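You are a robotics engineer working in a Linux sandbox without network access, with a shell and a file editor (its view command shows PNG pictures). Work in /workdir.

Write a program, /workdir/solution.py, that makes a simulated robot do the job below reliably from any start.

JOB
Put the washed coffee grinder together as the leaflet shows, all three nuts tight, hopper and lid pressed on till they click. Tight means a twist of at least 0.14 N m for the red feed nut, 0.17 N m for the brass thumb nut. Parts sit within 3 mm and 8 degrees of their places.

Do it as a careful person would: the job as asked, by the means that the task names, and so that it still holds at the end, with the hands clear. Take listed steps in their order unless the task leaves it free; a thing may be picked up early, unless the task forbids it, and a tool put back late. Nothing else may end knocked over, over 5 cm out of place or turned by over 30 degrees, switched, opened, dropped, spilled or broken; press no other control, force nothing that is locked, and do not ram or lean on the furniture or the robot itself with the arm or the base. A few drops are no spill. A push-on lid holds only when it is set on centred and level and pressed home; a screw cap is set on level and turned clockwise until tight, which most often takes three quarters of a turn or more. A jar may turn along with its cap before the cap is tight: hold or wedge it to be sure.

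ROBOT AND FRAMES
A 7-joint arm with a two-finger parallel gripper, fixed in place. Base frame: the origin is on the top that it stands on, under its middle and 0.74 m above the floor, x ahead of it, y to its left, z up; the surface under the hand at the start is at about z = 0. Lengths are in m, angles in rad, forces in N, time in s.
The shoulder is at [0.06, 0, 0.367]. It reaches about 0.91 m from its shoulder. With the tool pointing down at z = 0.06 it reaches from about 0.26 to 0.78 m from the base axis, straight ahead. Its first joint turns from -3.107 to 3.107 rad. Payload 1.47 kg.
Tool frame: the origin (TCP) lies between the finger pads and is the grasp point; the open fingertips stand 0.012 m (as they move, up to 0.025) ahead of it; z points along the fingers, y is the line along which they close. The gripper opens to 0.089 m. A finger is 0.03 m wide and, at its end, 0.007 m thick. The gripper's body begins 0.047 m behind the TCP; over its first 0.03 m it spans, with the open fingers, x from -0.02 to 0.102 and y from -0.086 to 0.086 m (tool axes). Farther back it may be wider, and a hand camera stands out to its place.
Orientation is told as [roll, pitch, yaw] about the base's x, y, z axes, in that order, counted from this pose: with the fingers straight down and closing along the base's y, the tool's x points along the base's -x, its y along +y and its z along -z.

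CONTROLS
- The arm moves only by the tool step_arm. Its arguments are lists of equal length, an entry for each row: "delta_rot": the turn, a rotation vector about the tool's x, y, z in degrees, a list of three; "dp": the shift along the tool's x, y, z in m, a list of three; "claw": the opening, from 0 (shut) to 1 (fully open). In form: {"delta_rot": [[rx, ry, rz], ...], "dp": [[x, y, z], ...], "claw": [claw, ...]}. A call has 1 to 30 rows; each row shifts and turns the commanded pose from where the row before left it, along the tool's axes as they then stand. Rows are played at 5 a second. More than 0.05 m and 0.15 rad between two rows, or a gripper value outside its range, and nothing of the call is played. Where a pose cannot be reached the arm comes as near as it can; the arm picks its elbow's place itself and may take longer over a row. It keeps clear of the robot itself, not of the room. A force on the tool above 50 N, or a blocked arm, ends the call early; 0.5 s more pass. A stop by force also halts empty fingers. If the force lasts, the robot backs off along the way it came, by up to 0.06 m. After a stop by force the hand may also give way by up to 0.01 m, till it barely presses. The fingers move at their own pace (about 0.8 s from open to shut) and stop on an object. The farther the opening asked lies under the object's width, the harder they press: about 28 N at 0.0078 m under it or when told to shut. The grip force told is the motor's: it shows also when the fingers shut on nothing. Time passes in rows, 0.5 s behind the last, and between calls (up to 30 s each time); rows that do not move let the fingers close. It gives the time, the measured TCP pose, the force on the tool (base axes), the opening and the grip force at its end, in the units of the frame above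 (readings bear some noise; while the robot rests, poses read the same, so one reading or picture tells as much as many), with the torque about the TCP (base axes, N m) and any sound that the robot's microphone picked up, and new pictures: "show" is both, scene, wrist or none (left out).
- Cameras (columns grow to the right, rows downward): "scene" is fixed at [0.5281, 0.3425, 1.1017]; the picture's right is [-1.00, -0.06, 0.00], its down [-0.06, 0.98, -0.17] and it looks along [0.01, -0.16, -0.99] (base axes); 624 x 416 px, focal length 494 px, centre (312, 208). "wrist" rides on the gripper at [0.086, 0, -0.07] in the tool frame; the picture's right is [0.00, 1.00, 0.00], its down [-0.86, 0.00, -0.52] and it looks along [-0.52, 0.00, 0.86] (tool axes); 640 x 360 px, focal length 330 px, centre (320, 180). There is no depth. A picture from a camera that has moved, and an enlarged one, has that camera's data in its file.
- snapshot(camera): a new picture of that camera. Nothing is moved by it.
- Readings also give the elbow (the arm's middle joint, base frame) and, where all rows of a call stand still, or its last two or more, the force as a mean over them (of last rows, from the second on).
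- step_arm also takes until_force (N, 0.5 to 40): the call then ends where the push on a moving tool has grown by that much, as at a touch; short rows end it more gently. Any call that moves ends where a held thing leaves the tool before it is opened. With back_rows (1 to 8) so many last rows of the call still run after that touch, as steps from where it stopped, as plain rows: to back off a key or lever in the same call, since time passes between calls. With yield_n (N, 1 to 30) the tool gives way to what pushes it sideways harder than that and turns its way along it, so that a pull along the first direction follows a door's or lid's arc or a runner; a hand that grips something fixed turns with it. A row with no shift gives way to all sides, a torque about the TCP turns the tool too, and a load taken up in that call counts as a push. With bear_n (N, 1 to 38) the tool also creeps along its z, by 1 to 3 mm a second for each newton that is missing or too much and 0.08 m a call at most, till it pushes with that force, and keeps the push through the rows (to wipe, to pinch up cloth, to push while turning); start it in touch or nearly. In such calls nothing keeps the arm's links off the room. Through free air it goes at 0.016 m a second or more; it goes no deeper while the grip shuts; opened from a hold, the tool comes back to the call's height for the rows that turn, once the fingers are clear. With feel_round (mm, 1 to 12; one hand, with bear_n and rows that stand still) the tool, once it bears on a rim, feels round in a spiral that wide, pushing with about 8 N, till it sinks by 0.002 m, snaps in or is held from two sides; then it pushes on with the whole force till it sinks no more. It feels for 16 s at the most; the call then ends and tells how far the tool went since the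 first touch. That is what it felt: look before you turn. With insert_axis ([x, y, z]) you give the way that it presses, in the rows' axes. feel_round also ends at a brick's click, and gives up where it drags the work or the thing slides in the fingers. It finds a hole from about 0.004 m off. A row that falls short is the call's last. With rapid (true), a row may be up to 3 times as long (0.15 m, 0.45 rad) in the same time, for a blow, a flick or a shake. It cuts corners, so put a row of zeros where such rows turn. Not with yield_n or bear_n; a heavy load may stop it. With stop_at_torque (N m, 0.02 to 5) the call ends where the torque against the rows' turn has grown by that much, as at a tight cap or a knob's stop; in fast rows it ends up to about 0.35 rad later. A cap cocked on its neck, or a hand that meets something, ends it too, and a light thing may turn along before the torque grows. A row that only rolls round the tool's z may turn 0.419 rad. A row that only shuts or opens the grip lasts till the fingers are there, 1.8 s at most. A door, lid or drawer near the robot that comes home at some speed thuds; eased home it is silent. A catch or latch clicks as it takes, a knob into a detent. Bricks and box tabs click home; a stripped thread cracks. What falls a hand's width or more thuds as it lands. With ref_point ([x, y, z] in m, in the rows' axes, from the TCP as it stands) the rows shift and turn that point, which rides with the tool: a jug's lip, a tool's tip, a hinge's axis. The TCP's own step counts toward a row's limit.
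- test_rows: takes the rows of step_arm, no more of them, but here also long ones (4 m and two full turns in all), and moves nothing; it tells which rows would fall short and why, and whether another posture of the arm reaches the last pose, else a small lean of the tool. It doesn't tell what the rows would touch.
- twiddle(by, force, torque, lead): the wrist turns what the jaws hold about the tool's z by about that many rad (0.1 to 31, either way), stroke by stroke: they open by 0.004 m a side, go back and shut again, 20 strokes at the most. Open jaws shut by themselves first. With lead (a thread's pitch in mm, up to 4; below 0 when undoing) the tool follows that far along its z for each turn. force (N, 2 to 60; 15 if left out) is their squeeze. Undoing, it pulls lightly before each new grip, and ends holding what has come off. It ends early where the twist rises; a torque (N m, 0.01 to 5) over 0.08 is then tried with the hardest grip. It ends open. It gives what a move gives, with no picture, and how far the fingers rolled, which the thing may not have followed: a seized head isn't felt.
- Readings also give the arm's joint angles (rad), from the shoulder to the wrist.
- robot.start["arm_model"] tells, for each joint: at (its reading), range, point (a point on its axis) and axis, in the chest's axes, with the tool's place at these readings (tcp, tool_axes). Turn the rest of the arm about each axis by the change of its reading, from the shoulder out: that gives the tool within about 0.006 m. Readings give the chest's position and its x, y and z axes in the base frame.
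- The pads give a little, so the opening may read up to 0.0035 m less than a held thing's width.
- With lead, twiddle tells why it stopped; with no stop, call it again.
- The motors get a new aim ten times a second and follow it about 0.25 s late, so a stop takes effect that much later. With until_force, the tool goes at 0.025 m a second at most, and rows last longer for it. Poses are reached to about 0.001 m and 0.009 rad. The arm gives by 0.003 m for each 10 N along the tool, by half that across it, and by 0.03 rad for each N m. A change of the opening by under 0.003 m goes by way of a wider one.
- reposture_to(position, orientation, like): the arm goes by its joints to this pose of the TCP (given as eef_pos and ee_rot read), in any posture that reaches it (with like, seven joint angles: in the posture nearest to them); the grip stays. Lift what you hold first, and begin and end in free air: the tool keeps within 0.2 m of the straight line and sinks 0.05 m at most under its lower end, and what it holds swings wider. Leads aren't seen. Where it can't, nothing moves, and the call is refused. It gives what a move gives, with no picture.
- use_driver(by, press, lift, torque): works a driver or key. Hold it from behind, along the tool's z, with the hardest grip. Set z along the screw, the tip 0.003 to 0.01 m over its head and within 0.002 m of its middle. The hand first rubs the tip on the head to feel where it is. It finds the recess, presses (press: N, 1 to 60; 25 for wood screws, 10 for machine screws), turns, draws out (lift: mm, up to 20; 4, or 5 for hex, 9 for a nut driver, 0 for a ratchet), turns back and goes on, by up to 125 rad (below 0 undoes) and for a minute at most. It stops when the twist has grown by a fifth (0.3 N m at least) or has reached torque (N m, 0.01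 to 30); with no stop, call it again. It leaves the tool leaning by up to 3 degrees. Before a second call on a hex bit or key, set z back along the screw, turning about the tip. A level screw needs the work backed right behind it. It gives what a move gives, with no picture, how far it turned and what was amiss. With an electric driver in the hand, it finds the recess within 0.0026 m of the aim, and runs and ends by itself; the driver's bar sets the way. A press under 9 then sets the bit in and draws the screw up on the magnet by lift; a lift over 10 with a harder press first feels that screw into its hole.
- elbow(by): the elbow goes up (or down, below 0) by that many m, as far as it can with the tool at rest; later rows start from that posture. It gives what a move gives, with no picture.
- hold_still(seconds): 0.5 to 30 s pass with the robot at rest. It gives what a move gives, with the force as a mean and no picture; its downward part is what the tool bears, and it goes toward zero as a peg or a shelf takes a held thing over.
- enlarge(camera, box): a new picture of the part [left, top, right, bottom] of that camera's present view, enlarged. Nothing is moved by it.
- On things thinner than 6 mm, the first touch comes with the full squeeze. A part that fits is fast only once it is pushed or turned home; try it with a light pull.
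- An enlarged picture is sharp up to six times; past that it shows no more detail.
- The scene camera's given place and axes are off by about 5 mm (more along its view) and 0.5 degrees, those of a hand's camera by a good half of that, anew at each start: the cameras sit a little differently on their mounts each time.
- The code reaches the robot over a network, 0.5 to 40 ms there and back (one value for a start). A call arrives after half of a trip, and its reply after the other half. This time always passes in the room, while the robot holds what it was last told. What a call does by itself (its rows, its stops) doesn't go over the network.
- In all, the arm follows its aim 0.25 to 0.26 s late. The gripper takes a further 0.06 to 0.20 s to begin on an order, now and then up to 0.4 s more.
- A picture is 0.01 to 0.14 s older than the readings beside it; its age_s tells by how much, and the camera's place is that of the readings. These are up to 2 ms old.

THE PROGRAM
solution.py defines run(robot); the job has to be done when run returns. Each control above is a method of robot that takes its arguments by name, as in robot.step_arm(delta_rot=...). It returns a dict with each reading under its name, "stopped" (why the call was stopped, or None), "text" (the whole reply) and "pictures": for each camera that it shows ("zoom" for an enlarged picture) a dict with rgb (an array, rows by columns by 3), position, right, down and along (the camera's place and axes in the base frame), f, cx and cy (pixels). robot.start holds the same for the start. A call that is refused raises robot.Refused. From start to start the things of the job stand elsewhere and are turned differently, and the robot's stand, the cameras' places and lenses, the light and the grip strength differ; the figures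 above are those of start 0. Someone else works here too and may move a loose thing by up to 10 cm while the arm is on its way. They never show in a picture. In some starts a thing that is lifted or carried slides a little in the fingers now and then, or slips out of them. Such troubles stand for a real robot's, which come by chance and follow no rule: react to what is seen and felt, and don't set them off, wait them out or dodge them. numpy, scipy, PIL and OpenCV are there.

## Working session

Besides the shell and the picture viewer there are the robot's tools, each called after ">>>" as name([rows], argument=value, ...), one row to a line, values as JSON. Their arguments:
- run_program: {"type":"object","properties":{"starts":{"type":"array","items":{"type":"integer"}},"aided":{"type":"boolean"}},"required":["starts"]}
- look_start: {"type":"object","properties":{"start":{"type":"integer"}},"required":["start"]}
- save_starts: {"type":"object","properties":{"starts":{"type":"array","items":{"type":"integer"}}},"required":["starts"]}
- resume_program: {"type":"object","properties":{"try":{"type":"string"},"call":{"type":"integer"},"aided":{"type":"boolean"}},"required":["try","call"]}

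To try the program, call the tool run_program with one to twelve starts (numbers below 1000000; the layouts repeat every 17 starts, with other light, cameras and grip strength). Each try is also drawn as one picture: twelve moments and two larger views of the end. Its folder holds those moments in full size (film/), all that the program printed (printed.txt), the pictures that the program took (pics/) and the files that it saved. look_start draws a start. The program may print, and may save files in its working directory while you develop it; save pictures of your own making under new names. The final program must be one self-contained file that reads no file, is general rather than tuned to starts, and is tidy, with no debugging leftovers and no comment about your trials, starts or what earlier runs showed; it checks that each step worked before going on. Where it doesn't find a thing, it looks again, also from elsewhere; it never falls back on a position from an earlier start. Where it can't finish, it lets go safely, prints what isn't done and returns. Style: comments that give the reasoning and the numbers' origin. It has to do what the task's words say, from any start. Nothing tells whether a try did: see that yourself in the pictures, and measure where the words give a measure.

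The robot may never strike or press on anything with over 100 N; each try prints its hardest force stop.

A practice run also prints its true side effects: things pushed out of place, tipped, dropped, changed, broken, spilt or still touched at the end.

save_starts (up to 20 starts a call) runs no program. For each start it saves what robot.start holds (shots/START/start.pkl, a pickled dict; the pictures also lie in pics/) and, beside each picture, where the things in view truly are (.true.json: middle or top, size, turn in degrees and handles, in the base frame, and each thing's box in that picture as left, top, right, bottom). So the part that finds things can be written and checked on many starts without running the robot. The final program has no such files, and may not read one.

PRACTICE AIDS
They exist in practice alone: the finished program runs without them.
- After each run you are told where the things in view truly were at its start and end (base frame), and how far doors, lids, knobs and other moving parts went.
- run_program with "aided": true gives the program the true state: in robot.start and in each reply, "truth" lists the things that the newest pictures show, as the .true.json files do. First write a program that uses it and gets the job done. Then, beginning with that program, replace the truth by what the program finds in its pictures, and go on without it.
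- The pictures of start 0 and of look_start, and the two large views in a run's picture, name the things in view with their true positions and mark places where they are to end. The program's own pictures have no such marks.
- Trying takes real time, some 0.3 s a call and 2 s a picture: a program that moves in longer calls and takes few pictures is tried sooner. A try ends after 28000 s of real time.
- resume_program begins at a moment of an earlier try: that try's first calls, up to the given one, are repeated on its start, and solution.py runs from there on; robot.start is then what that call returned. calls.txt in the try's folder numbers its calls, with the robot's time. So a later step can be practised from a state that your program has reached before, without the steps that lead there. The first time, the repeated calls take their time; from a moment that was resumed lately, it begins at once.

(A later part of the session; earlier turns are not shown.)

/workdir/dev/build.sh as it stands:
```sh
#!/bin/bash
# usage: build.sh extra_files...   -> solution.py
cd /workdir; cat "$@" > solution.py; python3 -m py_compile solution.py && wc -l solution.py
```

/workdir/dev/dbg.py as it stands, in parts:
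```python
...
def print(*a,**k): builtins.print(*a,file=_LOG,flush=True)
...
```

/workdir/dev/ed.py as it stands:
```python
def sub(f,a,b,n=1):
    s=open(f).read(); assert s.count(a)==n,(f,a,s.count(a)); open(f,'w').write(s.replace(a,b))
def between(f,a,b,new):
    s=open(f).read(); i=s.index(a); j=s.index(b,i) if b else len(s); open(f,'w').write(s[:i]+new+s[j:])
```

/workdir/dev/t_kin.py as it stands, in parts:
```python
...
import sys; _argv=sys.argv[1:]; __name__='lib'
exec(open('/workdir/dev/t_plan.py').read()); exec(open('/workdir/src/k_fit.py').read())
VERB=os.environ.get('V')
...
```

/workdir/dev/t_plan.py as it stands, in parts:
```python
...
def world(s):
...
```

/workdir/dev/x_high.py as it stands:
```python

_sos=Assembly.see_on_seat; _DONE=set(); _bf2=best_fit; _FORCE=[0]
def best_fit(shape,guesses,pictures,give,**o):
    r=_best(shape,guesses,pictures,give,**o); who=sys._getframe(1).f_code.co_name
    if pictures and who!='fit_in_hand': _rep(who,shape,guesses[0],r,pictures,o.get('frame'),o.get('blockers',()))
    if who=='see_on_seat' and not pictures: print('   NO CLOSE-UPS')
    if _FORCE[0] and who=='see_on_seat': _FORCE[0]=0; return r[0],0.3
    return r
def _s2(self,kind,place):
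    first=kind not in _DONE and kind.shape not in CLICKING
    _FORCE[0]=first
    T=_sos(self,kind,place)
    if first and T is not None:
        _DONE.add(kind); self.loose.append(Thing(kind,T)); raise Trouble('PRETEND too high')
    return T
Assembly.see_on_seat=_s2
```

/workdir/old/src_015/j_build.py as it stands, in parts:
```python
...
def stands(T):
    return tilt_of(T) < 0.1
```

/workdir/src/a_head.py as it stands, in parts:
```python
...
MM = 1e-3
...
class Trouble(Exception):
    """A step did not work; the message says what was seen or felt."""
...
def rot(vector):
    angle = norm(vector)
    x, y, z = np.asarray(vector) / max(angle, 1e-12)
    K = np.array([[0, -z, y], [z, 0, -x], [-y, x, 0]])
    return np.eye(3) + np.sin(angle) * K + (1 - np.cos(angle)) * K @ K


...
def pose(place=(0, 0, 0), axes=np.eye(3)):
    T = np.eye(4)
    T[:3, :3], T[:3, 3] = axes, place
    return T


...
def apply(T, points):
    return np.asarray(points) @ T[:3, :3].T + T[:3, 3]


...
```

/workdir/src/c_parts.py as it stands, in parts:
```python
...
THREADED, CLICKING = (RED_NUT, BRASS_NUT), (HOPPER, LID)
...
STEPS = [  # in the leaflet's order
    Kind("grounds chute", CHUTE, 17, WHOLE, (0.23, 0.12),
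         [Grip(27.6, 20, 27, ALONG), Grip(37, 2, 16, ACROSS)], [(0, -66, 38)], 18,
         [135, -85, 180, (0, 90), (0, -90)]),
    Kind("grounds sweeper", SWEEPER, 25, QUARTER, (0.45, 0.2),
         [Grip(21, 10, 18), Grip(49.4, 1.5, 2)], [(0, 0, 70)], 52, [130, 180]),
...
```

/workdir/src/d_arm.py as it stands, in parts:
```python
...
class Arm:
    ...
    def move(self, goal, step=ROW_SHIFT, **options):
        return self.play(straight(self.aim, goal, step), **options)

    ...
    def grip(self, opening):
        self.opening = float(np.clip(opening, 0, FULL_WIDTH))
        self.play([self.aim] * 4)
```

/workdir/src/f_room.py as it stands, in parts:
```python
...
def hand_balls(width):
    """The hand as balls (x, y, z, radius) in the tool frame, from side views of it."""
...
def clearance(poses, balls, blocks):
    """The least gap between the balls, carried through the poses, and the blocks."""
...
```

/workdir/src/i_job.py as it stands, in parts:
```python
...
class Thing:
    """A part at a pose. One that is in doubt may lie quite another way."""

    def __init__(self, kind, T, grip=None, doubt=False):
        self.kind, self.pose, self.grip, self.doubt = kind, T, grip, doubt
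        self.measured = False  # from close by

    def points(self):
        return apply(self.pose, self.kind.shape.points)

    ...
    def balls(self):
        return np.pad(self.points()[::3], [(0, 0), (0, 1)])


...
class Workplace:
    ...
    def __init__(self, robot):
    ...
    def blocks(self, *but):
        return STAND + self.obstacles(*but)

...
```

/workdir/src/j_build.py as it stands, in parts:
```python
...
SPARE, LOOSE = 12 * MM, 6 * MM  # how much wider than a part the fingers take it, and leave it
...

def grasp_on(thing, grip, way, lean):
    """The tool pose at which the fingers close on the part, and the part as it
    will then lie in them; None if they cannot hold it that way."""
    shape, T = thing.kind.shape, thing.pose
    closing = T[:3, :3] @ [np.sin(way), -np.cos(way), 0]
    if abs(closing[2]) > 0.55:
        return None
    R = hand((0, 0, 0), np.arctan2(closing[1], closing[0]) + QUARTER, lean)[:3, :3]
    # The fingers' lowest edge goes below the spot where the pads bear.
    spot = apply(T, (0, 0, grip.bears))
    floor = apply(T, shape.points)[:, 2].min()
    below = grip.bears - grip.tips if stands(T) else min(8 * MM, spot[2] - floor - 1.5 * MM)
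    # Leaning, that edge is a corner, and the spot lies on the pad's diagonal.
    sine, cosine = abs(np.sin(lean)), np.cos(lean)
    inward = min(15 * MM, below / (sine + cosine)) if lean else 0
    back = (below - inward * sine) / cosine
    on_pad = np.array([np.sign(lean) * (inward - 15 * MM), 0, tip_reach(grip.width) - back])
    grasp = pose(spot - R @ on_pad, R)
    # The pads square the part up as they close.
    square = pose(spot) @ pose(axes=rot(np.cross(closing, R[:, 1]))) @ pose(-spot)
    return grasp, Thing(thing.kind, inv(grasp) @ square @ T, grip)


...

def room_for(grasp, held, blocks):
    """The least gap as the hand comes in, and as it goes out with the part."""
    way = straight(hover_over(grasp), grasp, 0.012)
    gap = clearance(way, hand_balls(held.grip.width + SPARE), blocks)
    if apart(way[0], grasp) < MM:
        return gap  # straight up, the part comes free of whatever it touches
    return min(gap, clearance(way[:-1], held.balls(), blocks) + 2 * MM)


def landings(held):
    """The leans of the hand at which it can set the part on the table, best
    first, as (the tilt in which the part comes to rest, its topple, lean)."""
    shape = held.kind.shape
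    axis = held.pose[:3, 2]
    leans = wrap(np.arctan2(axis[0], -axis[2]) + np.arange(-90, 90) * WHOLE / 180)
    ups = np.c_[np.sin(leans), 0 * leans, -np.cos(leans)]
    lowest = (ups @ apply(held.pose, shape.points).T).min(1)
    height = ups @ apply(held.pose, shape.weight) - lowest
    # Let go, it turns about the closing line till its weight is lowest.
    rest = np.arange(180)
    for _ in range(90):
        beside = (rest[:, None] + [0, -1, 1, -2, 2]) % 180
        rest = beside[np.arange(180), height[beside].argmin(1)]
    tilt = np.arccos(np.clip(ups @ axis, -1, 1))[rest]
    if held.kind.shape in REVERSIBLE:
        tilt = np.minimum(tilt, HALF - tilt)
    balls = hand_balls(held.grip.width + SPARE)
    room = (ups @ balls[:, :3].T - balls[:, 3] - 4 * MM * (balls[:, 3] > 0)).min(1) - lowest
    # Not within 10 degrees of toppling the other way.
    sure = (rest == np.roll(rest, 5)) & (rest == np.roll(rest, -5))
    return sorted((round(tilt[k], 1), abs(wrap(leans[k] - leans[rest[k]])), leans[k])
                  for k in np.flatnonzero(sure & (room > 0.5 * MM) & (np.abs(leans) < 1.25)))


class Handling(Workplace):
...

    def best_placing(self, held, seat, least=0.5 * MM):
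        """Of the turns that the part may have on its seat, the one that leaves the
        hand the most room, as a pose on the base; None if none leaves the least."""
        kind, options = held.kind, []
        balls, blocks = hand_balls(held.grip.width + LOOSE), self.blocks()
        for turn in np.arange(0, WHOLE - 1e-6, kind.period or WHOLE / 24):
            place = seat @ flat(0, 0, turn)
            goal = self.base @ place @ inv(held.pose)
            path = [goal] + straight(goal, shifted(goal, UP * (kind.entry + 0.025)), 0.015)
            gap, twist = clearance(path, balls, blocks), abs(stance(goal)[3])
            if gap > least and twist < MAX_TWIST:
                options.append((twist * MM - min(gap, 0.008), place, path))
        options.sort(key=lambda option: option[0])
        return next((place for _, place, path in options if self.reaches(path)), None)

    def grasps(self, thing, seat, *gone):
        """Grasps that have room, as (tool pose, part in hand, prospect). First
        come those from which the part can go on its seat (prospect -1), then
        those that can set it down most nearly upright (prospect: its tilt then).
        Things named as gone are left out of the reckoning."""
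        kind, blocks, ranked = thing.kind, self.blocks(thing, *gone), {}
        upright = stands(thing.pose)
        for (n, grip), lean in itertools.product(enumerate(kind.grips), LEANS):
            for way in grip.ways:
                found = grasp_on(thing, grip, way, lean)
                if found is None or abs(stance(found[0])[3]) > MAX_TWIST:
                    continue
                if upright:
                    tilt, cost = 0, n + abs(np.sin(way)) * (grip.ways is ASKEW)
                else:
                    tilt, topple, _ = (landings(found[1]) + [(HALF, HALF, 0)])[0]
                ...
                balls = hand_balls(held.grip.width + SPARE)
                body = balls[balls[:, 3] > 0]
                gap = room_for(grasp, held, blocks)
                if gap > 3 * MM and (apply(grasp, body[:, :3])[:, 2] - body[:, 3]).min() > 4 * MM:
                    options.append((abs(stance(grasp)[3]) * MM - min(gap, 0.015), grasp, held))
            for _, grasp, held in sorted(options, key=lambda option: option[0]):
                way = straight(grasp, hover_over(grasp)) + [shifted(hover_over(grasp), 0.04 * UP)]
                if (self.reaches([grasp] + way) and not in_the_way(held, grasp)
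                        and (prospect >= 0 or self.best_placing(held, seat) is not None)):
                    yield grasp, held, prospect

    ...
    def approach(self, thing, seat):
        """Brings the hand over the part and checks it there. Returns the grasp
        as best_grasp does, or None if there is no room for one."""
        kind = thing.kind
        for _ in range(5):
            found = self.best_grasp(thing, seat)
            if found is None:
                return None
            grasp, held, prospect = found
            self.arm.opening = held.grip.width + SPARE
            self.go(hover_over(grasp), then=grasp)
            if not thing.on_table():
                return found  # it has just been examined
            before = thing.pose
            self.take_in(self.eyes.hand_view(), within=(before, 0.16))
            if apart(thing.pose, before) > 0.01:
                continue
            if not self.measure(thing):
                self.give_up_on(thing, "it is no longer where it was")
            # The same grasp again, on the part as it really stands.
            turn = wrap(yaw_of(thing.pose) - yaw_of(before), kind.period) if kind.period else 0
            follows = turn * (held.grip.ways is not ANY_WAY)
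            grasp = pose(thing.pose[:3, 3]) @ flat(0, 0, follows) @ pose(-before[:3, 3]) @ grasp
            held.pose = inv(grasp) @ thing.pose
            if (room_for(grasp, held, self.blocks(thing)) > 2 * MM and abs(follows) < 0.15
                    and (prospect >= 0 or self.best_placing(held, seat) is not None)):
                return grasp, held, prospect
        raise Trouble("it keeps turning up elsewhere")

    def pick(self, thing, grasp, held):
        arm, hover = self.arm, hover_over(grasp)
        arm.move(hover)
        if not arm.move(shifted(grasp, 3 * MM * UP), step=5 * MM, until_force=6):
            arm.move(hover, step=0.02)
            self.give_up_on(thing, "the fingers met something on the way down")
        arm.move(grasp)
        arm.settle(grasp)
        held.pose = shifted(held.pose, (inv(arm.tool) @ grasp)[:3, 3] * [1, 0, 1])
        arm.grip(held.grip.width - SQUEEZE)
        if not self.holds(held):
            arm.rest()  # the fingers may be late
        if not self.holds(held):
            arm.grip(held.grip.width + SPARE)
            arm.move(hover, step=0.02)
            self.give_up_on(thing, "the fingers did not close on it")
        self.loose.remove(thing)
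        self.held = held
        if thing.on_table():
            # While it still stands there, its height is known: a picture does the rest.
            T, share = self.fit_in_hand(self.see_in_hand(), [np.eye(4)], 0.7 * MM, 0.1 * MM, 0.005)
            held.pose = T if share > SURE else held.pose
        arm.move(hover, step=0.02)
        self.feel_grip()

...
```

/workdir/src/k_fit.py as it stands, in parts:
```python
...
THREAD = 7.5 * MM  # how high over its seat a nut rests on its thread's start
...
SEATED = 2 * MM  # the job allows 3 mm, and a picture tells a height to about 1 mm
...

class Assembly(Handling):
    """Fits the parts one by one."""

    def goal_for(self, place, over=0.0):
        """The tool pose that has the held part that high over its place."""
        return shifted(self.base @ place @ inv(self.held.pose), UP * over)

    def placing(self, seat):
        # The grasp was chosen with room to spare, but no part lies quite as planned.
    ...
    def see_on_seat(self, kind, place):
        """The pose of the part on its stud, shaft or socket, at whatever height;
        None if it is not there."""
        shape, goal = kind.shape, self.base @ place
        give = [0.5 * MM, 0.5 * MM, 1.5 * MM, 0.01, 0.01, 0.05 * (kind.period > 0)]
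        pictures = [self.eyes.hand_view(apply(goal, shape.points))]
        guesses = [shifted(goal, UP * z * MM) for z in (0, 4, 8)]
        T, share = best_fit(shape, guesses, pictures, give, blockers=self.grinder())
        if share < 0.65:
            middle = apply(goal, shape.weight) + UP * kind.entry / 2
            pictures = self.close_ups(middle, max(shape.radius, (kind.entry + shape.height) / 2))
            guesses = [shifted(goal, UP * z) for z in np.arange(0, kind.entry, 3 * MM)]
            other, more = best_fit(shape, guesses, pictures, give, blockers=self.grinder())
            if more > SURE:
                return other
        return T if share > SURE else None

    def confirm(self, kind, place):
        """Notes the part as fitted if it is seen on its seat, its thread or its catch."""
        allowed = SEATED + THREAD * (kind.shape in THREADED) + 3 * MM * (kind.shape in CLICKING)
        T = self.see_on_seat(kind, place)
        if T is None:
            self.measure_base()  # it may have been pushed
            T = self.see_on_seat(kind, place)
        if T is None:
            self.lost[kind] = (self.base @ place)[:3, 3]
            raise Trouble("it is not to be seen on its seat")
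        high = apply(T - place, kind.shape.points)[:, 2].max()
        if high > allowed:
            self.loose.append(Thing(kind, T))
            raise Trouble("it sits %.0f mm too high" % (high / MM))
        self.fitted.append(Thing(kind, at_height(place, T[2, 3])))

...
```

```bash
cd /workdir; for s in 103 108 115; do echo == $s; grep -v "fit_mount\|guess_mount" runs/034_start$s/log.txt | sed -n '8,200p' | cut -c1-150 | awk '!(/recover/ && seen++>3)' | head -42; done
```

```text
== 103
   swung to 0.00: 0.00 room 214 err [-0.26 -0.12  0.15]
   fit6 measure share 0.86 delta [-0.27  0.48 -0.  ] r[ 0.   -0.    0.58] 
   fit7 measure share 0.80 delta [ 0.01  0.01 -0.  ] r[ 0.   -0.    0.12] 
   fit8 fit_in_hand share 0.89 delta [-0.12  0.01  0.06] r[0.11 0.02 0.  ] 
     > t80.3 z 130.9 w 15.0 stopped in row 6: the held thing left the tool; the commanded pose is now the measured one 
grounds chute: it has slipped out of the fingers
   recover t80 wall 70 #63 p [221.9 -30.3 130.9] err [0. 0. 0.] w 15.0 F [-0.8  0.3 -0.1] tw -1.1 lean -0.5 q7 0.4
   swung to 0.75: 0.67 room 208 err [-0.2  0.   0.4]
   swung to 0.00: -0.01 room 227 err [0.1 0.1 0.2]
   swung to 0.25: 0.20 room 225 err [-0.22  0.13  0.37]
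   fit9 examine share 0.83 delta [-0.92  0.44  0.22] r[-3.7  -2.18  0.28] tilt 4
   swung to 0.00: 0.00 room 259 err [-0.15 -0.16  0.4 ]
   fit10 measure share 0.86 delta [-1.16  1.26 -0.  ] r[ 0.   -0.    0.05] 
   fit11 measure share 0.86 delta [ 0.    0.01 -0.  ] r[ 0.   -0.    0.05] 
   fit12 fit_in_hand share 0.87 delta [-0.12  0.    0.05] r[ 0.02 -0.03 -0.08] 
   picked grounds chute t143 wall 121 #113 p [254.8 -70.4 141.7] err [-0.44 -0.77  1.03] w 27.9 F [ 0.   0.1 -0.6] tw -0.9 lean -0.4 q7 0.4
   fit13 fit_in_hand share 0.91 delta [-0.12 -0.    0.09] r[-0.03 -0.05 -0.02] 
   fit14 fit_in_hand share 0.91 delta [-0.08 -0.01  0.05] r[-0.04 -0.07 -0.02] 
   in hand True moved [-0.45  0.04  0.23] r[-0.14  1.39 -0.07]
   set down tilt 0 t158 wall 133 #120 p [ 134.1 -300.7  141. ] err [ 2.7  0.5 -1.1] w 39.2 F [ 0.7  0.3 -0.4] tw 1.5 lean -0.4 q7 -0.7
   fit15 measure share 0.89 delta [0.88 0.6  0.  ] r[ 0.   -0.   -0.68] 
   fit16 measure share 0.84 delta [0.08 0.   0.  ] r[-0.   -0.   -0.01] 
   fit17 fit_in_hand share 0.74 delta [-0.02 -0.01  0.03] r[-0.01 -0.02 -0.  ] 
   picked grounds chute t180 wall 146 #136 p [ 130.  -301.7  137.1] err [-2.1  -0.74  0.31] w 28.0 F [ 0.1  0.  -0.6] tw -1.7 lean -0.0 q7 1.7
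   fit18 fit_base share 0.71 delta [ 0.15 -0.21 -0.  ] r[-0.   -0.    0.13] 
   fit19 fit_in_hand share 0.75 delta [-0.01  0.01  0.02] r[ 0.07 -0.01 -0.01] 
   in hand True moved [ 0.12 -0.09  0.06] r[ 0.23 -0.03 -0.3 ]
   over t192 [ -0.15 -66.31  57.89] r[-0.35  0.32  0.33] F [0.1 0.5 0. ]
   lowered t195 [  0.55 -66.24  38.09] r[-0.35  0.32  0.33] F [ 0.2 -0.3  1.2]
   fit20 see_on_seat share 0.74 delta [-0.51 -0.36 -0.7 ] r[-0.34 -0.47  0.06] 
   swung to 0.25: 0.23 room 210 err [ 0.1 -0.1  0.1]
   fit21 see_on_seat share 0.77 delta [-0.14 -0.33 -0.79] r[-1.01 -1.42 -0.42] 
grounds chute: PRETEND too high
   recover t209 wall 171 #162 p [ 380.3 -224.2  167.5] err [-1.06  0.26  1.17] w 33.1 F [-0.7 -0.7 -0.3] tw 1.4 lean -0.0 q7 -1.4
grounds chute: the hand cannot get at it
   recover t209 wall 173 #162 p [ 380.3 -224.2  167.5] err [-1.06  0.26  1.17] w 33.1 F [-0.7 -0.7 -0.3] tw 1.4 lean -0.0 q7 -1.4
grounds chute: the hand cannot get at it
   recover t209 wall 176 #162 p [ 380.3 -224.2  167.5] err [-1.06  0.26  1.17] w 33.1 F [-0.7 -0.7 -0.3] tw 1.4 lean -0.0 q7 -1.4
grounds chute: the hand cannot get at it
grounds chute: the hand cannot get at it
grounds chute: the hand cannot get at it
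grounds chute: the hand cannot get at it
== 108
   wall [(90.1, 0.283)] leaflet 0.82 [-138.15 -607.97   -0.  ] r[-0.    0.   89.98]
   fit6 measure share 0.91 delta [0.3  0.02 0.  ] r[ 0.   -0.    0.19] 
   fit7 measure share 0.85 delta [0.03 0.02 0.  ] r[ 0.   -0.   -0.01] 
   fit8 fit_in_hand share 0.89 delta [ 0.01 -0.03 -0.02] r[-0.07 -0.09  0.02] 
   picked grounds chute t96 wall 87 #79 p [ 348.7 -356.3  139.6] err [-2.08  0.6   2.81] w 28.0 F [ 0.2 -0.3 -0.1] tw 0.6 lean 0.0 q7 -0.6
   fit9 fit_base share 0.90 delta [ 0.19  0.32 -0.  ] r[-0.    0.    0.05] 
   fit10 fit_in_hand share 0.85 delta [ 0.03  0.   -0.04] r[-0.    0.05 -0.01] 
   in hand True moved [ 0.11  0.1  -0.11] r[-0.05  0.11  0.05]
   over t109 [  0.06 -65.98  57.56] r[0.14 0.17 0.25] F [-0.3 -0.1  0.7]
   lowered t112 [ -0.25 -65.8   37.86] r[0.14 0.17 0.25] F [-0.4  0.7  1.1]
   fit11 see_on_seat share 0.89 delta [-0.45 -0.19 -0.36] r[0.23 0.42 0.13] 
   fit12 see_on_seat share 0.93 delta [-0.34  0.08 -0.12] r[0.25 0.04 0.21] 
grounds chute: PRETEND too high
   recover t128 wall 111 #103 p [ 226.8 -391.5  167.5] err [-1.27  0.49  0.45] w 33.1 F [-0.1  1.3  0.6] tw 1.5 lean -0.0 q7 -1.5
   swung to 0.00: -0.10 room 197 err [-0.07  0.09 -0.05]
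   picked grounds chute t142 wall 118 #113 p [ 209.5 -398.6  175.9] err [-1.3  -0.17  1.23] w 28.2 F [ 0.2  0.8 -0.4] tw 1.2 lean 0.0 q7 -1.2
   fit13 fit_base share 0.69 delta [ 0.49  0.2  -0.  ] r[ 0.   -0.   -0.13] 
   fit14 fit_in_hand share 0.94 delta [ 0.07 -0.   -0.03] r[-0.14 -0.07 -0.06] 
   in hand True moved [ 0.28  0.11 -0.06] r[-0.34 -0.16  0.39]
   over t149 [ -0.01 -65.75  57.34] r[0.21 0.06 0.2 ] F [ 0.1 -0.9  0.1]
   lowered t152 [  0.62 -66.56  38.25] r[-0.07 -0.46  0.2 ] F [0.  0.7 1. ]
   fit15 see_on_seat share 0.82 delta [0.42 0.36 0.89] r[-0.35  0.22  0.15] 
   put on t156 wall 129 #126 p [ 211.2 -397.4  120.1] err [1.26 2.   0.4 ] w 33.1 F [ 0.6 -0.6 -0.2] tw 1.2 lean 0.0 q7 -1.2
fitted: grounds chute
   fit16 measure share 0.96 delta [-0.13  0.03 -0.  ] r[0.   0.   0.04] 
   fit17 measure share 0.92 delta [ 0. -0.  0.] r[0. 0. 0.] 
   fit18 fit_in_hand share 0.90 delta [-0.   -0.02  0.01] r[-0.14 -0.04 -0.01] 
   picked grounds sweeper t176 wall 141 #143 p [ 344.9 -479.3  125.3] err [ 1.96  0.6  -1.68] w 20.8 F [-0.2 -0.5  0. ] tw 0.0 lean -0.0 q7 -0.1
   fit19 fit_base share 0.84 delta [ 0.19 -0.11 -0.  ] r[-0.    0.    0.09] 
   fit20 fit_in_hand share 0.80 delta [-0.02 -0.    0.03] r[-0.03 -0.01 -0.  ] 
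   in hand True moved [-0.08  0.01  0.09] r[-0.09 -0.03  0.09]
   over t185 [ -0.12  -0.17 123.77] r[-0.16 -0.21  0.13] F [-0.2  0.3  0.7]
   lowered t188 [ -0.74  -0.84 104.27] r[-0.08 -0.13  0.13] F [-0.2  0.4  0.3]
   spiral True 3 (-0.7,-0.7,104.1|2,1,5|-0.01) (-0.4,-0.7,100.9|2,2,3|0.03) (-0.4,-0.7,100.8|1,1,2|0.02)
   lowered t195 [-0.16 -0.42 69.97] r[-0.08 -0.13  0.13] F [0.4 0.1 0.3]
   fit21 see_on_seat share 0.96 delta [ 0.41 -0.38 -0.01] r[0.16 0.16 0.13] 
   fit22 see_on_seat share 0.89 delta [ 0.44 -0.16  0.31] r[ 0.11  0.09 -0.08] 
grounds sweeper: PRETEND too high
   recover t208 wall 166 #170 p [ 167.1 -392.6  214. ] err [-0.34 -0.8   0.62] w 26.7 F [ 0.3  0.7 -0.1] tw 1.4 lean 0.0 q7 -1.4
grounds sweeper: the hand cannot get at it
   recover t208 wall 198 #170 p [ 167.1 -392.6  214. ] err [-0.34 -0.8   0.62] w 26.7 F [ 0.3  0.7 -0.1] tw 1.4 lean 0.0 q7 -1.4
grounds sweeper: the hand cannot get at it
== 115
   fit6 measure share 0.92 delta [-0.1  0.2  0. ] r[ 0.   -0.    0.12] 
   fit7 measure share 0.87 delta [-0.03 -0.03  0.  ] r[ 0.   -0.   -0.05] 
   fit8 fit_in_hand share 0.84 delta [ 0.01  0.01 -0.01] r[0.02 0.01 0.  ] 
   picked grounds chute t78 wall 66 #60 p [ 327.3 -345.6  136.8] err [-0.77 -1.92  0.01] w 28.1 F [-0.2  0.6  0.2] tw -0.4 lean 0.0 q7 0.3
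   fit9 fit_base share 0.89 delta [ 0.08 -0.04 -0.  ] r[ 0.   -0.   -0.04] 
   fit10 fit_in_hand share 0.82 delta [ 0.02  0.   -0.02] r[ 0.02 -0.02 -0.01] 
   in hand True moved [-0.08 -0.1  -0.06] r[ 0.08 -0.05 -0.01]
   over t90 [  0.93 -66.66  57.98] r[-0.05 -0.48  0.19] F [ 0.2  0.4 -0.5]
   lowered t93 [  0.96 -65.95  38.28] r[-0.05 -0.42  0.19] F [-0.5  0.4  0.1]
   fit11 see_on_seat share 0.63 delta [-0.04 -0.06  0.31] r[ 0.33 -0.05 -0.04] 
   fit12 see_on_seat share 0.78 delta [ 0.04 -0.05 -0.67] r[ 0.99 -0.76 -0.14] 
grounds chute: PRETEND too high
   recover t108 wall 93 #84 p [ 434.  -204.3  166.8] err [ 0.13  0.67 -0.54] w 33.1 F [ 0.  -0.3  0.1] tw 1.4 lean -0.0 q7 -1.4
   picked grounds chute t126 wall 103 #95 p [ 418.2 -225.8  173.6] err [-1.09  0.34 -0.51] w 27.8 F [-0.2  0.6 -0.6] tw -1.5 lean -0.0 q7 1.5
   fit13 fit_base share 0.69 delta [-0.04 -0.22 -0.  ] r[-0.   0.   0.2] 
   fit14 fit_in_hand share 0.83 delta [ 0.08  0.02 -0.09] r[ 0.09 -0.03  0.02] 
   in hand True moved [ 0.07  0.29 -0.25] r[ 0.19 -0.11  0.02]
   over t135 [  0.79 -65.6   58.68] r[0.36 0.1  0.09] F [ 1.5 -0.5 -0.7]
   lowered t139 [  0.09 -66.47  38.08] r[ 0.25  0.21 -0.02] F [-0.8  0.6  1.1]
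   fit15 see_on_seat share 0.85 delta [ 0.06 -0.15  0.1 ] r[ 0.02 -0.41 -0.38] 
   put on t142 wall 116 #111 p [ 419.3 -225.6  118.6] err [-0.67  0.04 -1.1 ] w 33.1 F [-0.7  0.4  0.1] tw -1.5 lean 0.0 q7 1.5
fitted: grounds chute
   fit16 measure share 0.94 delta [ 0.03 -0.02 -0.  ] r[0.   0.   0.09] 
   fit17 measure share 0.88 delta [ 0. -0. -0.] r[0.   0.   0.01] 
   width 8.4 for 21.0
   width 8.4 for 21.0
grounds sweeper: the fingers did not close on it
   recover t164 wall 128 #128 p [ 444.6 -340.9  128.4] err [ 1.93 -0.87  1.42] w 32.1 F [-0.4 -0.5 -0.2] tw 0.0 lean -0.0 q7 -0.0
   fit18 examine share 0.94 delta [-0.02 -0.   -0.39] r[ 0.1   0.19 -0.11] tilt 0
   fit19 measure share 0.94 delta [0.01 0.01 0.  ] r[ 0.    0.   -0.08] 
   fit20 measure share 0.88 delta [ 0. -0.  0.] r[ 0.    0.   -0.03] 
   fit21 fit_in_hand share 0.87 delta [-0.02  0.02  0.04] r[ 0.09 -0.08 -0.69] 
   picked grounds sweeper t194 wall 147 #154 p [ 411.8 -380.6  127.7] err [-0.43  0.53  0.72] w 21.0 F [ 1.   0.4 -0.2] tw 0.0 lean -0.0 q7 0.0
   fit22 fit_base share 0.78 delta [ 0.37 -0.29 -0.  ] r[0.   0.   0.06] 
   fit23 fit_in_hand share 0.73 delta [-0.01  0.    0.02] r[ 0.02 -0.01 -0.03] 
   in hand True moved [-0.04 -0.03  0.07] r[ 0.08 -0.05 -0.03]
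   over t202 [  0.06  -0.13 124.22] r[ 0.06  0.09 90.12] F [ 0.3 -0.1  0.2]
   lowered t209 [ 0.46 -0.25 70.12] r[ 0.06  0.09 90.29] F [-0.4  0.3  0.7]
   fit24 see_on_seat share 0.95 delta [ 0.64 -0.25  0.01] r[ 0.11  0.06 -0.07] 
   fit25 see_on_seat share 0.89 delta [ 0.37 -0.28  0.  ] r[-0.04  0.   -0.13] 
grounds sweeper: PRETEND too high
   recover t221 wall 167 #175 p [ 461.9 -145.   213.7] err [-0.29 -1.12  0.01] w 26.3 F [-0.1  0.5 -0.2] tw 1.4 lean -0.0 q7 -1.4
```

```bash
cd /workdir; python3 - <<'EOF'
exec(open('/workdir/dev/ed.py').read())
sub('src/i_job.py','''    def __init__(self, kind, T, grip=None, doubt=False):
        self.kind, self.pose, self.grip, self.doubt = kind, T, grip, doubt
''','''    def __init__(self, kind, T, grip=None, doubt=False):
        self.kind, self.pose, self.grip, self.doubt = kind, T, grip, doubt
''')
sub('src/j_build.py','''def grasp_on(thing, grip, way, lean):''','''def spare_for(thing):
    """On the grinder there is no more room to take a part than there was to leave it."""
    return LOOSE if thing.points()[:, 2].min() > 0.02 else SPARE


def grasp_on(thing, grip, way, lean):''')
sub('src/j_build.py','''def room_for(grasp, held, blocks):''','''def room_for(grasp, held, spare, blocks):''')
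sub('src/j_build.py','''    gap = clearance(way, hand_balls(held.grip.width + SPARE), blocks)
''','''    gap = clearance(way, hand_balls(held.grip.width + spare), blocks)
''')
sub('src/j_build.py','''        upright = stands(thing.pose)
''','''        upright, spare = stands(thing.pose), spare_for(thing)
''')
sub('src/j_build.py','''                balls = hand_balls(held.grip.width + SPARE)
                body = balls[balls[:, 3] > 0]
                gap = room_for(grasp, held, blocks)
                if gap > 3 * MM and (apply(grasp, body[:, :3])[:, 2] - body[:, 3]).min() > 4 * MM:
''','''                balls = hand_balls(held.grip.width + spare)
                body = balls[balls[:, 3] > 0]
                gap = room_for(grasp, held, spare, blocks)
                over_table = (apply(grasp, body[:, :3])[:, 2] - body[:, 3]).min()
                if gap > (spare - LOOSE) / 2 and over_table > 4 * MM:
''')
sub('src/j_build.py','''            self.arm.opening = held.grip.width + SPARE
''','''            self.arm.opening = held.grip.width + spare_for(thing)
''')
sub('src/j_build.py','''            if (room_for(grasp, held, self.blocks(thing)) > 2 * MM and abs(follows) < 0.15
''','''            if (room_for(grasp, held, SPARE, self.blocks(thing)) > 2 * MM and abs(follows) < 0.15
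''')
sub('src/j_build.py','''            arm.grip(held.grip.width + SPARE)
            arm.move(hover''','''            arm.grip(held.grip.width + spare_for(thing))
            arm.move(hover''')
sub('src/k_fit.py','''class Assembly(Handling):''','''def excess(kind, T, place):
    """How much higher a part stands anywhere than it may till it is screwed or pressed home."""
    allowed = SEATED + THREAD * (kind.shape in THREADED) + 3 * MM * (kind.shape in CLICKING)
    return apply(T - place, kind.shape.points)[:, 2].max() - allowed


class Assembly(Handling):''')
sub('src/k_fit.py','''        if share < 0.65:
            middle''','''        if share < 0.65 or excess(kind, T, place) > 0:
            middle''')
sub('src/k_fit.py','''        allowed = SEATED + THREAD * (kind.shape in THREADED) + 3 * MM * (kind.shape in CLICKING)
        T = self.see''','''        T = self.see''')
sub('src/k_fit.py','''        high = apply(T - place, kind.shape.points)[:, 2].max()
        if high > allowed:
            self.loose.append(Thing(kind, T))
            raise Trouble("it sits %.0f mm too high" % (high / MM))
''','''        if excess(kind, T, place) > 0:
            self.loose.append(Thing(kind, T))
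            raise Trouble("it sits %.0f mm too high" % ((T - place)[2, 3] / MM))
''')
EOF
grep -n "room_for" dev/*.py src/*.py; cat dev/t_plan.py | head -40
```

```text
src/j_build.py:59:def room_for(grasp, held, spare, blocks):
src/j_build.py:138:                gap = room_for(grasp, held, spare, blocks)
src/j_build.py:203:            if (room_for(grasp, held, SPARE, self.blocks(thing)) > 2 * MM and abs(follows) < 0.15
import sys; exec(open('/workdir/dev/common.py').read())
for f in ('f_room','h_eyes','i_job','j_build'): exec(open(f'/workdir/src/{f}.py').read())
class R: pass
def world(s):
    r=R(); r.start=pickle.load(open(f'/workdir/shots/{s}/start.pkl','rb')); j=Handling(r)
    tr=truth(s)
    for t in json.load(open(f'/workdir/shots/{s}/pics/000_wrist.true.json'))['things']:
        if not any(n==t['name'] and np.hypot(x-t['centre'][0],y-t['centre'][1])<.03 for n,x,y,_ in tr): tr.append((t['name'],t['centre'][0],t['centre'][1],t['yaw']))
    for n,x,y,yaw in tr:
        T=flat(x,y,np.radians(yaw))
        if n=='leaflet': j.leaflet=T
        elif n=='grinder base': j.base=T@flat(0,.0015)
        else: j.loose.append(Thing([k for k in STEPS if k.name==n][0],T))
    P=mosaic(s)[0] if s in STARTS else Picture.of(r.start['pictures']['scene'])
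    V=TopView(P); j.note_table(V); j.V=V
    if j.leaflet is None: j.leaflet=V.find_leaflet()[1] if s!=12 else flat(.319,-.532,2.304)
    return j
if __name__=='__main__':
  for s in map(int,sys.argv[1:]):
    j=world(s); out=[]; t0=time.time(); n=len(j.loose)
    for kind in STEPS:
        for seat in kind.seats:
            ts=[t for t in j.loose if t.kind is kind]
            if ts:
                t=ts[0]; rr=stance(t.pose@pose(axes=HAND_DOWN))[1]
                r=next(j.grasps(t,seat),None)
                if r is None: out.append('FAIL '+kind.name+'(r%.2f)'%rr)
                elif r[2]>=0 or stance(r[0])[5]**2>1e-4: out.append('%s%s(r%.2f lean %.1f tw %.1f)'%('RELAY '*(r[2]>=0),kind.name.split()[-1],rr,stance(r[0])[5],stance(r[0])[3]))
                j.loose.remove(t)
            j.fitted.append(Thing(kind,seat))
    print(s,[(round(np.degrees(yaw_of(b.frame)),1),round(b.distance(np.zeros((1,3)))[0],3)) for b in j.walls()],'%.0fs'%(time.time()-t0),', '.join(out),flush=True)
```

```bash
cd /workdir; cat > dev/t_regrasp.py <<'EOF'
import sys; _argv=sys.argv[1:]; __name__='lib'
exec(open('/workdir/dev/t_plan.py').read())
rng=np.random.default_rng(0)
for s in map(int,_argv):
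    j=world(s); out=[]; t0=time.time()
    for kind in STEPS:
        for seat in kind.seats:
            ts=[t for t in j.loose if t.kind is kind]
            if ts: j.loose.remove(ts[0])
            for dz in (0.002,kind.entry*.7):
                t=Thing(kind,j.base@seat@pose((*rng.normal(0,.0004,2),dz),rot(np.r_[rng.normal(0,.012,2),0]))); j.loose.append(t)
                r=next(j.grasps(t,seat),None); j.loose.remove(t)
                if r is None or r[2]>=0: out.append('%s %s+%.0f'%('FAIL' if r is None else 'relay',kind.name.split()[-1],dz*1e3))
            j.fitted.append(Thing(kind,seat))
    print(s,'%.0fs'%(time.time()-t0),', '.join(out),flush=True)
EOF
export OMP_NUM_THREADS=1; (python3 dev/t_regrasp.py 0 1 2 3 4 5 6 7 8 > /tmp/k0.txt 2>&1 &  python3 dev/t_regrasp.py 9 10 11 12 13 14 15 16 > /tmp/k1.txt 2>&1; wait); cat /tmp/k0.txt /tmp/k1.txt
```

```text
Still running in the background as job /tmp/bash_jobs.1000/bb1c4b17dfe9 (pid 7855).
```

```bash
cat /tmp/k0.txt /tmp/k1.txt
```

```text
0 98s relay sweeper+2, relay sweeper+36, relay plate+2, relay plate+14, relay lid+2, relay lid+5
1 109s relay sweeper+2, relay sweeper+36, relay plate+2, relay plate+14, relay lid+2, relay lid+5
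2 101s relay sweeper+2, relay sweeper+36, relay plate+2, relay plate+14, relay lid+2, relay lid+5
3 103s relay sweeper+2, relay sweeper+36, relay plate+2, relay plate+14, relay lid+2, relay lid+5
4 96s relay sweeper+2, relay sweeper+36, relay plate+2, relay plate+14, relay lid+2, relay lid+5
9 101s relay sweeper+2, relay sweeper+36, relay plate+2, relay plate+14, relay lid+2, relay lid+5
10 108s relay sweeper+2, relay sweeper+36, relay plate+2, relay plate+14, relay lid+2, relay lid+5
11 102s relay sweeper+2, relay sweeper+36, relay plate+2, relay plate+14, relay lid+2, relay lid+5
12 100s relay sweeper+2, relay sweeper+36, relay plate+2, relay plate+14, relay lid+2, relay lid+5
13 101s relay sweeper+2, relay sweeper+36, relay plate+2, relay plate+14, relay lid+2, relay lid+5
```

```bash
kill -- -$(cat /tmp/bash_jobs.1000/bb1c4b17dfe9/pid); cd /workdir; python3 - <<'EOF'
exec(open('/workdir/dev/ed.py').read())
sub('src/j_build.py','''    def best_placing(self, held, seat, least=0.5 * MM):''','''    def best_placing(self, held, seat, *gone, least=0.5 * MM):''')
sub('src/j_build.py','''hand_balls(held.grip.width + LOOSE), self.blocks()''','''hand_balls(held.grip.width + LOOSE), self.blocks(*gone)''')
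sub('src/j_build.py','''self.best_placing(held, seat) is not None''','''self.best_placing(held, seat, thing) is not None''',2)
EOF
export OMP_NUM_THREADS=1; (timeout 500 python3 dev/t_regrasp.py 0 1 2 3 4 5 6 7 8 > /tmp/k0.txt 2>&1 & timeout 500 python3 dev/t_regrasp.py 9 10 11 12 13 14 15 16 > /tmp/k1.txt 2>&1; wait); cat /tmp/k0.txt /tmp/k1.txt
```

```text
0 9s 
1 9s 
2 9s 
3 9s 
4 9s 
5 8s 
6 9s 
7 8s 
8 8s 
9 9s 
10 9s 
11 8s 
12 9s 
13 9s 
14 8s 
15 8s 
16 8s 
```

```bash
cd /workdir; dev/build.sh src/*.py dev/dbg.py dev/x_high.py
```

```text
2405 solution.py
```

>>> run_program(starts=[103,108,115])

```text
start 103: the program ran to its end; ended at 1792 s after 1129 calls; force stops 0; side effects: none; picture: runs/035_start103/film.png
truly, at the start (base frame, m): grinder base middle [0.408, -0.287, 0.068], turned -140.0 degrees; grounds sweeper middle [0.275, -0.402, 0.01], turned 87.0 degrees; cone burr middle [0.542, -0.234, 0.009], turned -140.0 degrees; spacer sleeve middle [0.498, -0.2, 0.01], turned -111.0 degrees; spacer sleeve middle [0.198, -0.226, 0.01], turned -80.0 degrees; burr carrier middle [0.568, -0.367, 0.017], turned -105.0 degrees; ring burr middle [0.683, -0.473, 0.011], turned 11.0 degrees; throat plate middle [0.524, -0.51, 0.011], turned 136.0 degrees; orange scale ring middle [0.271, -0.252, 0.007], turned 174.0 degrees; grounds chute middle [0.209, 0.013, 0.016], turned 16.0 degrees; red feed nut middle [0.613, -0.264, 0.01], turned -42.0 degrees; brass thumb nut middle [0.479, -0.084, 0.008], turned 79.0 degrees; brass thumb nut middle [0.3, 0.02, 0.008], turned 147.0 degrees; bean hopper middle [0.353, -0.182, 0.034], turned 48.0 degrees; grinder lid middle [0.394, -0.053, 0.013], turned -2.0 degrees; leaflet middle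 [0.392, -0.691, 0.133], turned 134.0 degrees
truly, at the end (base frame, m): grinder base middle [0.407, -0.282, 0.068], turned -137.0 degrees; spacer sleeve middle [0.364, -0.324, 0.08], turned -37.0 degrees; burr carrier middle [0.408, -0.283, 0.099], turned 43.0 degrees; throat plate middle [0.408, -0.283, 0.127], turned -137.0 degrees; orange scale ring middle [0.408, -0.283, 0.129], turned -55.0 degrees; grounds chute middle [0.362, -0.235, 0.054], turned -137.0 degrees; brass thumb nut middle [0.452, -0.243, 0.13], turned 115.0 degrees; brass thumb nut middle [0.364, -0.324, 0.13], turned 139.0 degrees; bean hopper middle [0.408, -0.283, 0.162], turned 125.0 degrees; grinder lid middle [0.408, -0.283, 0.202], turned -19.0 degrees

start 108: the program ran to its end; ended at 410 s after 309 calls; force stops 0; side effects: none; picture: runs/035_start108/film.png
truly, at the start (base frame, m): grinder base middle [0.147, -0.396, 0.068], turned 88.0 degrees; grounds sweeper middle [0.343, -0.48, 0.01], turned 78.0 degrees; cone burr middle [0.067, -0.519, 0.009], turned 143.0 degrees; spacer sleeve middle [0.107, -0.222, 0.01], turned 171.0 degrees; spacer sleeve middle [0.242, -0.487, 0.01], turned 36.0 degrees; burr carrier middle [0.243, -0.743, 0.017], turned 99.0 degrees; ring burr middle [0.284, -0.603, 0.011], turned 66.0 degrees; throat plate middle [0.142, -0.76, 0.011], turned -105.0 degrees; orange scale ring middle [0.025, -0.367, 0.007], turned -158.0 degrees; grounds chute middle [0.35, -0.357, 0.016], turned -107.0 degrees; red feed nut middle [0.343, -0.746, 0.01], turned 14.0 degrees; brass thumb nut middle [0.373, -0.248, 0.008], turned -124.0 degrees; brass thumb nut middle [0.258, 0.052, 0.008], turned 159.0 degrees; bean hopper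 middle [0.33, -0.031, 0.034], turned 42.0 degrees; grinder lid middle [0.18, -0.228, 0.013], turned -51.0 degrees
truly, at the end (base frame, m): grinder base middle [0.147, -0.396, 0.068], turned 88.0 degrees; grounds sweeper middle [0.145, -0.396, 0.08], turned 88.0 degrees; cone burr middle [0.145, -0.396, 0.099], turned 178.0 degrees; spacer sleeve middle [0.107, -0.222, 0.01], turned 171.0 degrees; spacer sleeve middle [0.242, -0.487, 0.01], turned 36.0 degrees; burr carrier middle [0.243, -0.743, 0.017], turned 99.0 degrees; ring burr middle [0.284, -0.603, 0.011], turned 66.0 degrees; throat plate middle [0.142, -0.76, 0.011], turned -105.0 degrees; orange scale ring middle [0.025, -0.367, 0.007], turned -158.0 degrees; grounds chute middle [0.212, -0.399, 0.054], turned 88.0 degrees; red feed nut middle [0.33, -0.841, 0.01], turned 14.0 degrees; brass thumb nut middle [0.373, -0.248, 0.008], turned -124.0 degrees; brass thumb nut middle [0.258, 0.052, 0.008], turned 159.0 degrees; bean hopper middle [0.33, -0.031, 0.034], turned 42.0 degrees; grinder lid middle [0.18, -0.228, 0.013], turned -51.0 degrees

start 115: the program ran to its end; ended at 1880 s after 1171 calls; force stops 0; side effects: none; picture: runs/035_start115/film.png
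truly, at the start (base frame, m): grinder base middle [0.45, -0.169, 0.068], turned -28.0 degrees; grounds sweeper middle [0.443, -0.34, 0.01], turned 26.0 degrees; cone burr middle [0.592, -0.102, 0.009], turned 132.0 degrees; spacer sleeve middle [0.338, -0.081, 0.01], turned 13.0 degrees; spacer sleeve middle [0.317, 0.126, 0.01], turned -177.0 degrees; burr carrier middle [0.682, -0.325, 0.017], turned -18.0 degrees; ring burr middle [0.734, -0.482, 0.011], turned 140.0 degrees; throat plate middle [0.568, -0.452, 0.011], turned -23.0 degrees; orange scale ring middle [0.328, 0.02, 0.007], turned 144.0 degrees; grounds chute middle [0.328, -0.343, 0.016], turned -163.0 degrees; red feed nut middle [0.834, -0.297, 0.01], turned -96.0 degrees; brass thumb nut middle [0.209, -0.271, 0.008], turned -69.0 degrees; brass thumb nut middle [0.546, -0.078, 0.008], turned -177.0 degrees; bean hopper middle [0.208, 0.123, 0.034], turned -148.0 degrees; grinder lid middle [0.45, 0.028, 0.013], turned -40.0 degrees
truly, at the end (base frame, m): grinder base middle [0.439, -0.168, 0.068], turned -33.0 degrees; burr carrier middle [0.44, -0.167, 0.099], turned -33.0 degrees; throat plate middle [0.44, -0.167, 0.127], turned -33.0 degrees; orange scale ring middle [0.441, -0.166, 0.129], turned 139.0 degrees; grounds chute middle [0.404, -0.223, 0.054], turned -33.0 degrees; brass thumb nut middle [0.491, -0.199, 0.13], turned -58.0 degrees; brass thumb nut middle [0.39, -0.134, 0.13], turned 113.0 degrees; bean hopper middle [0.44, -0.167, 0.162], turned 163.0 degrees; grinder lid middle [0.44, -0.167, 0.203], turned -57.0 degrees
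```

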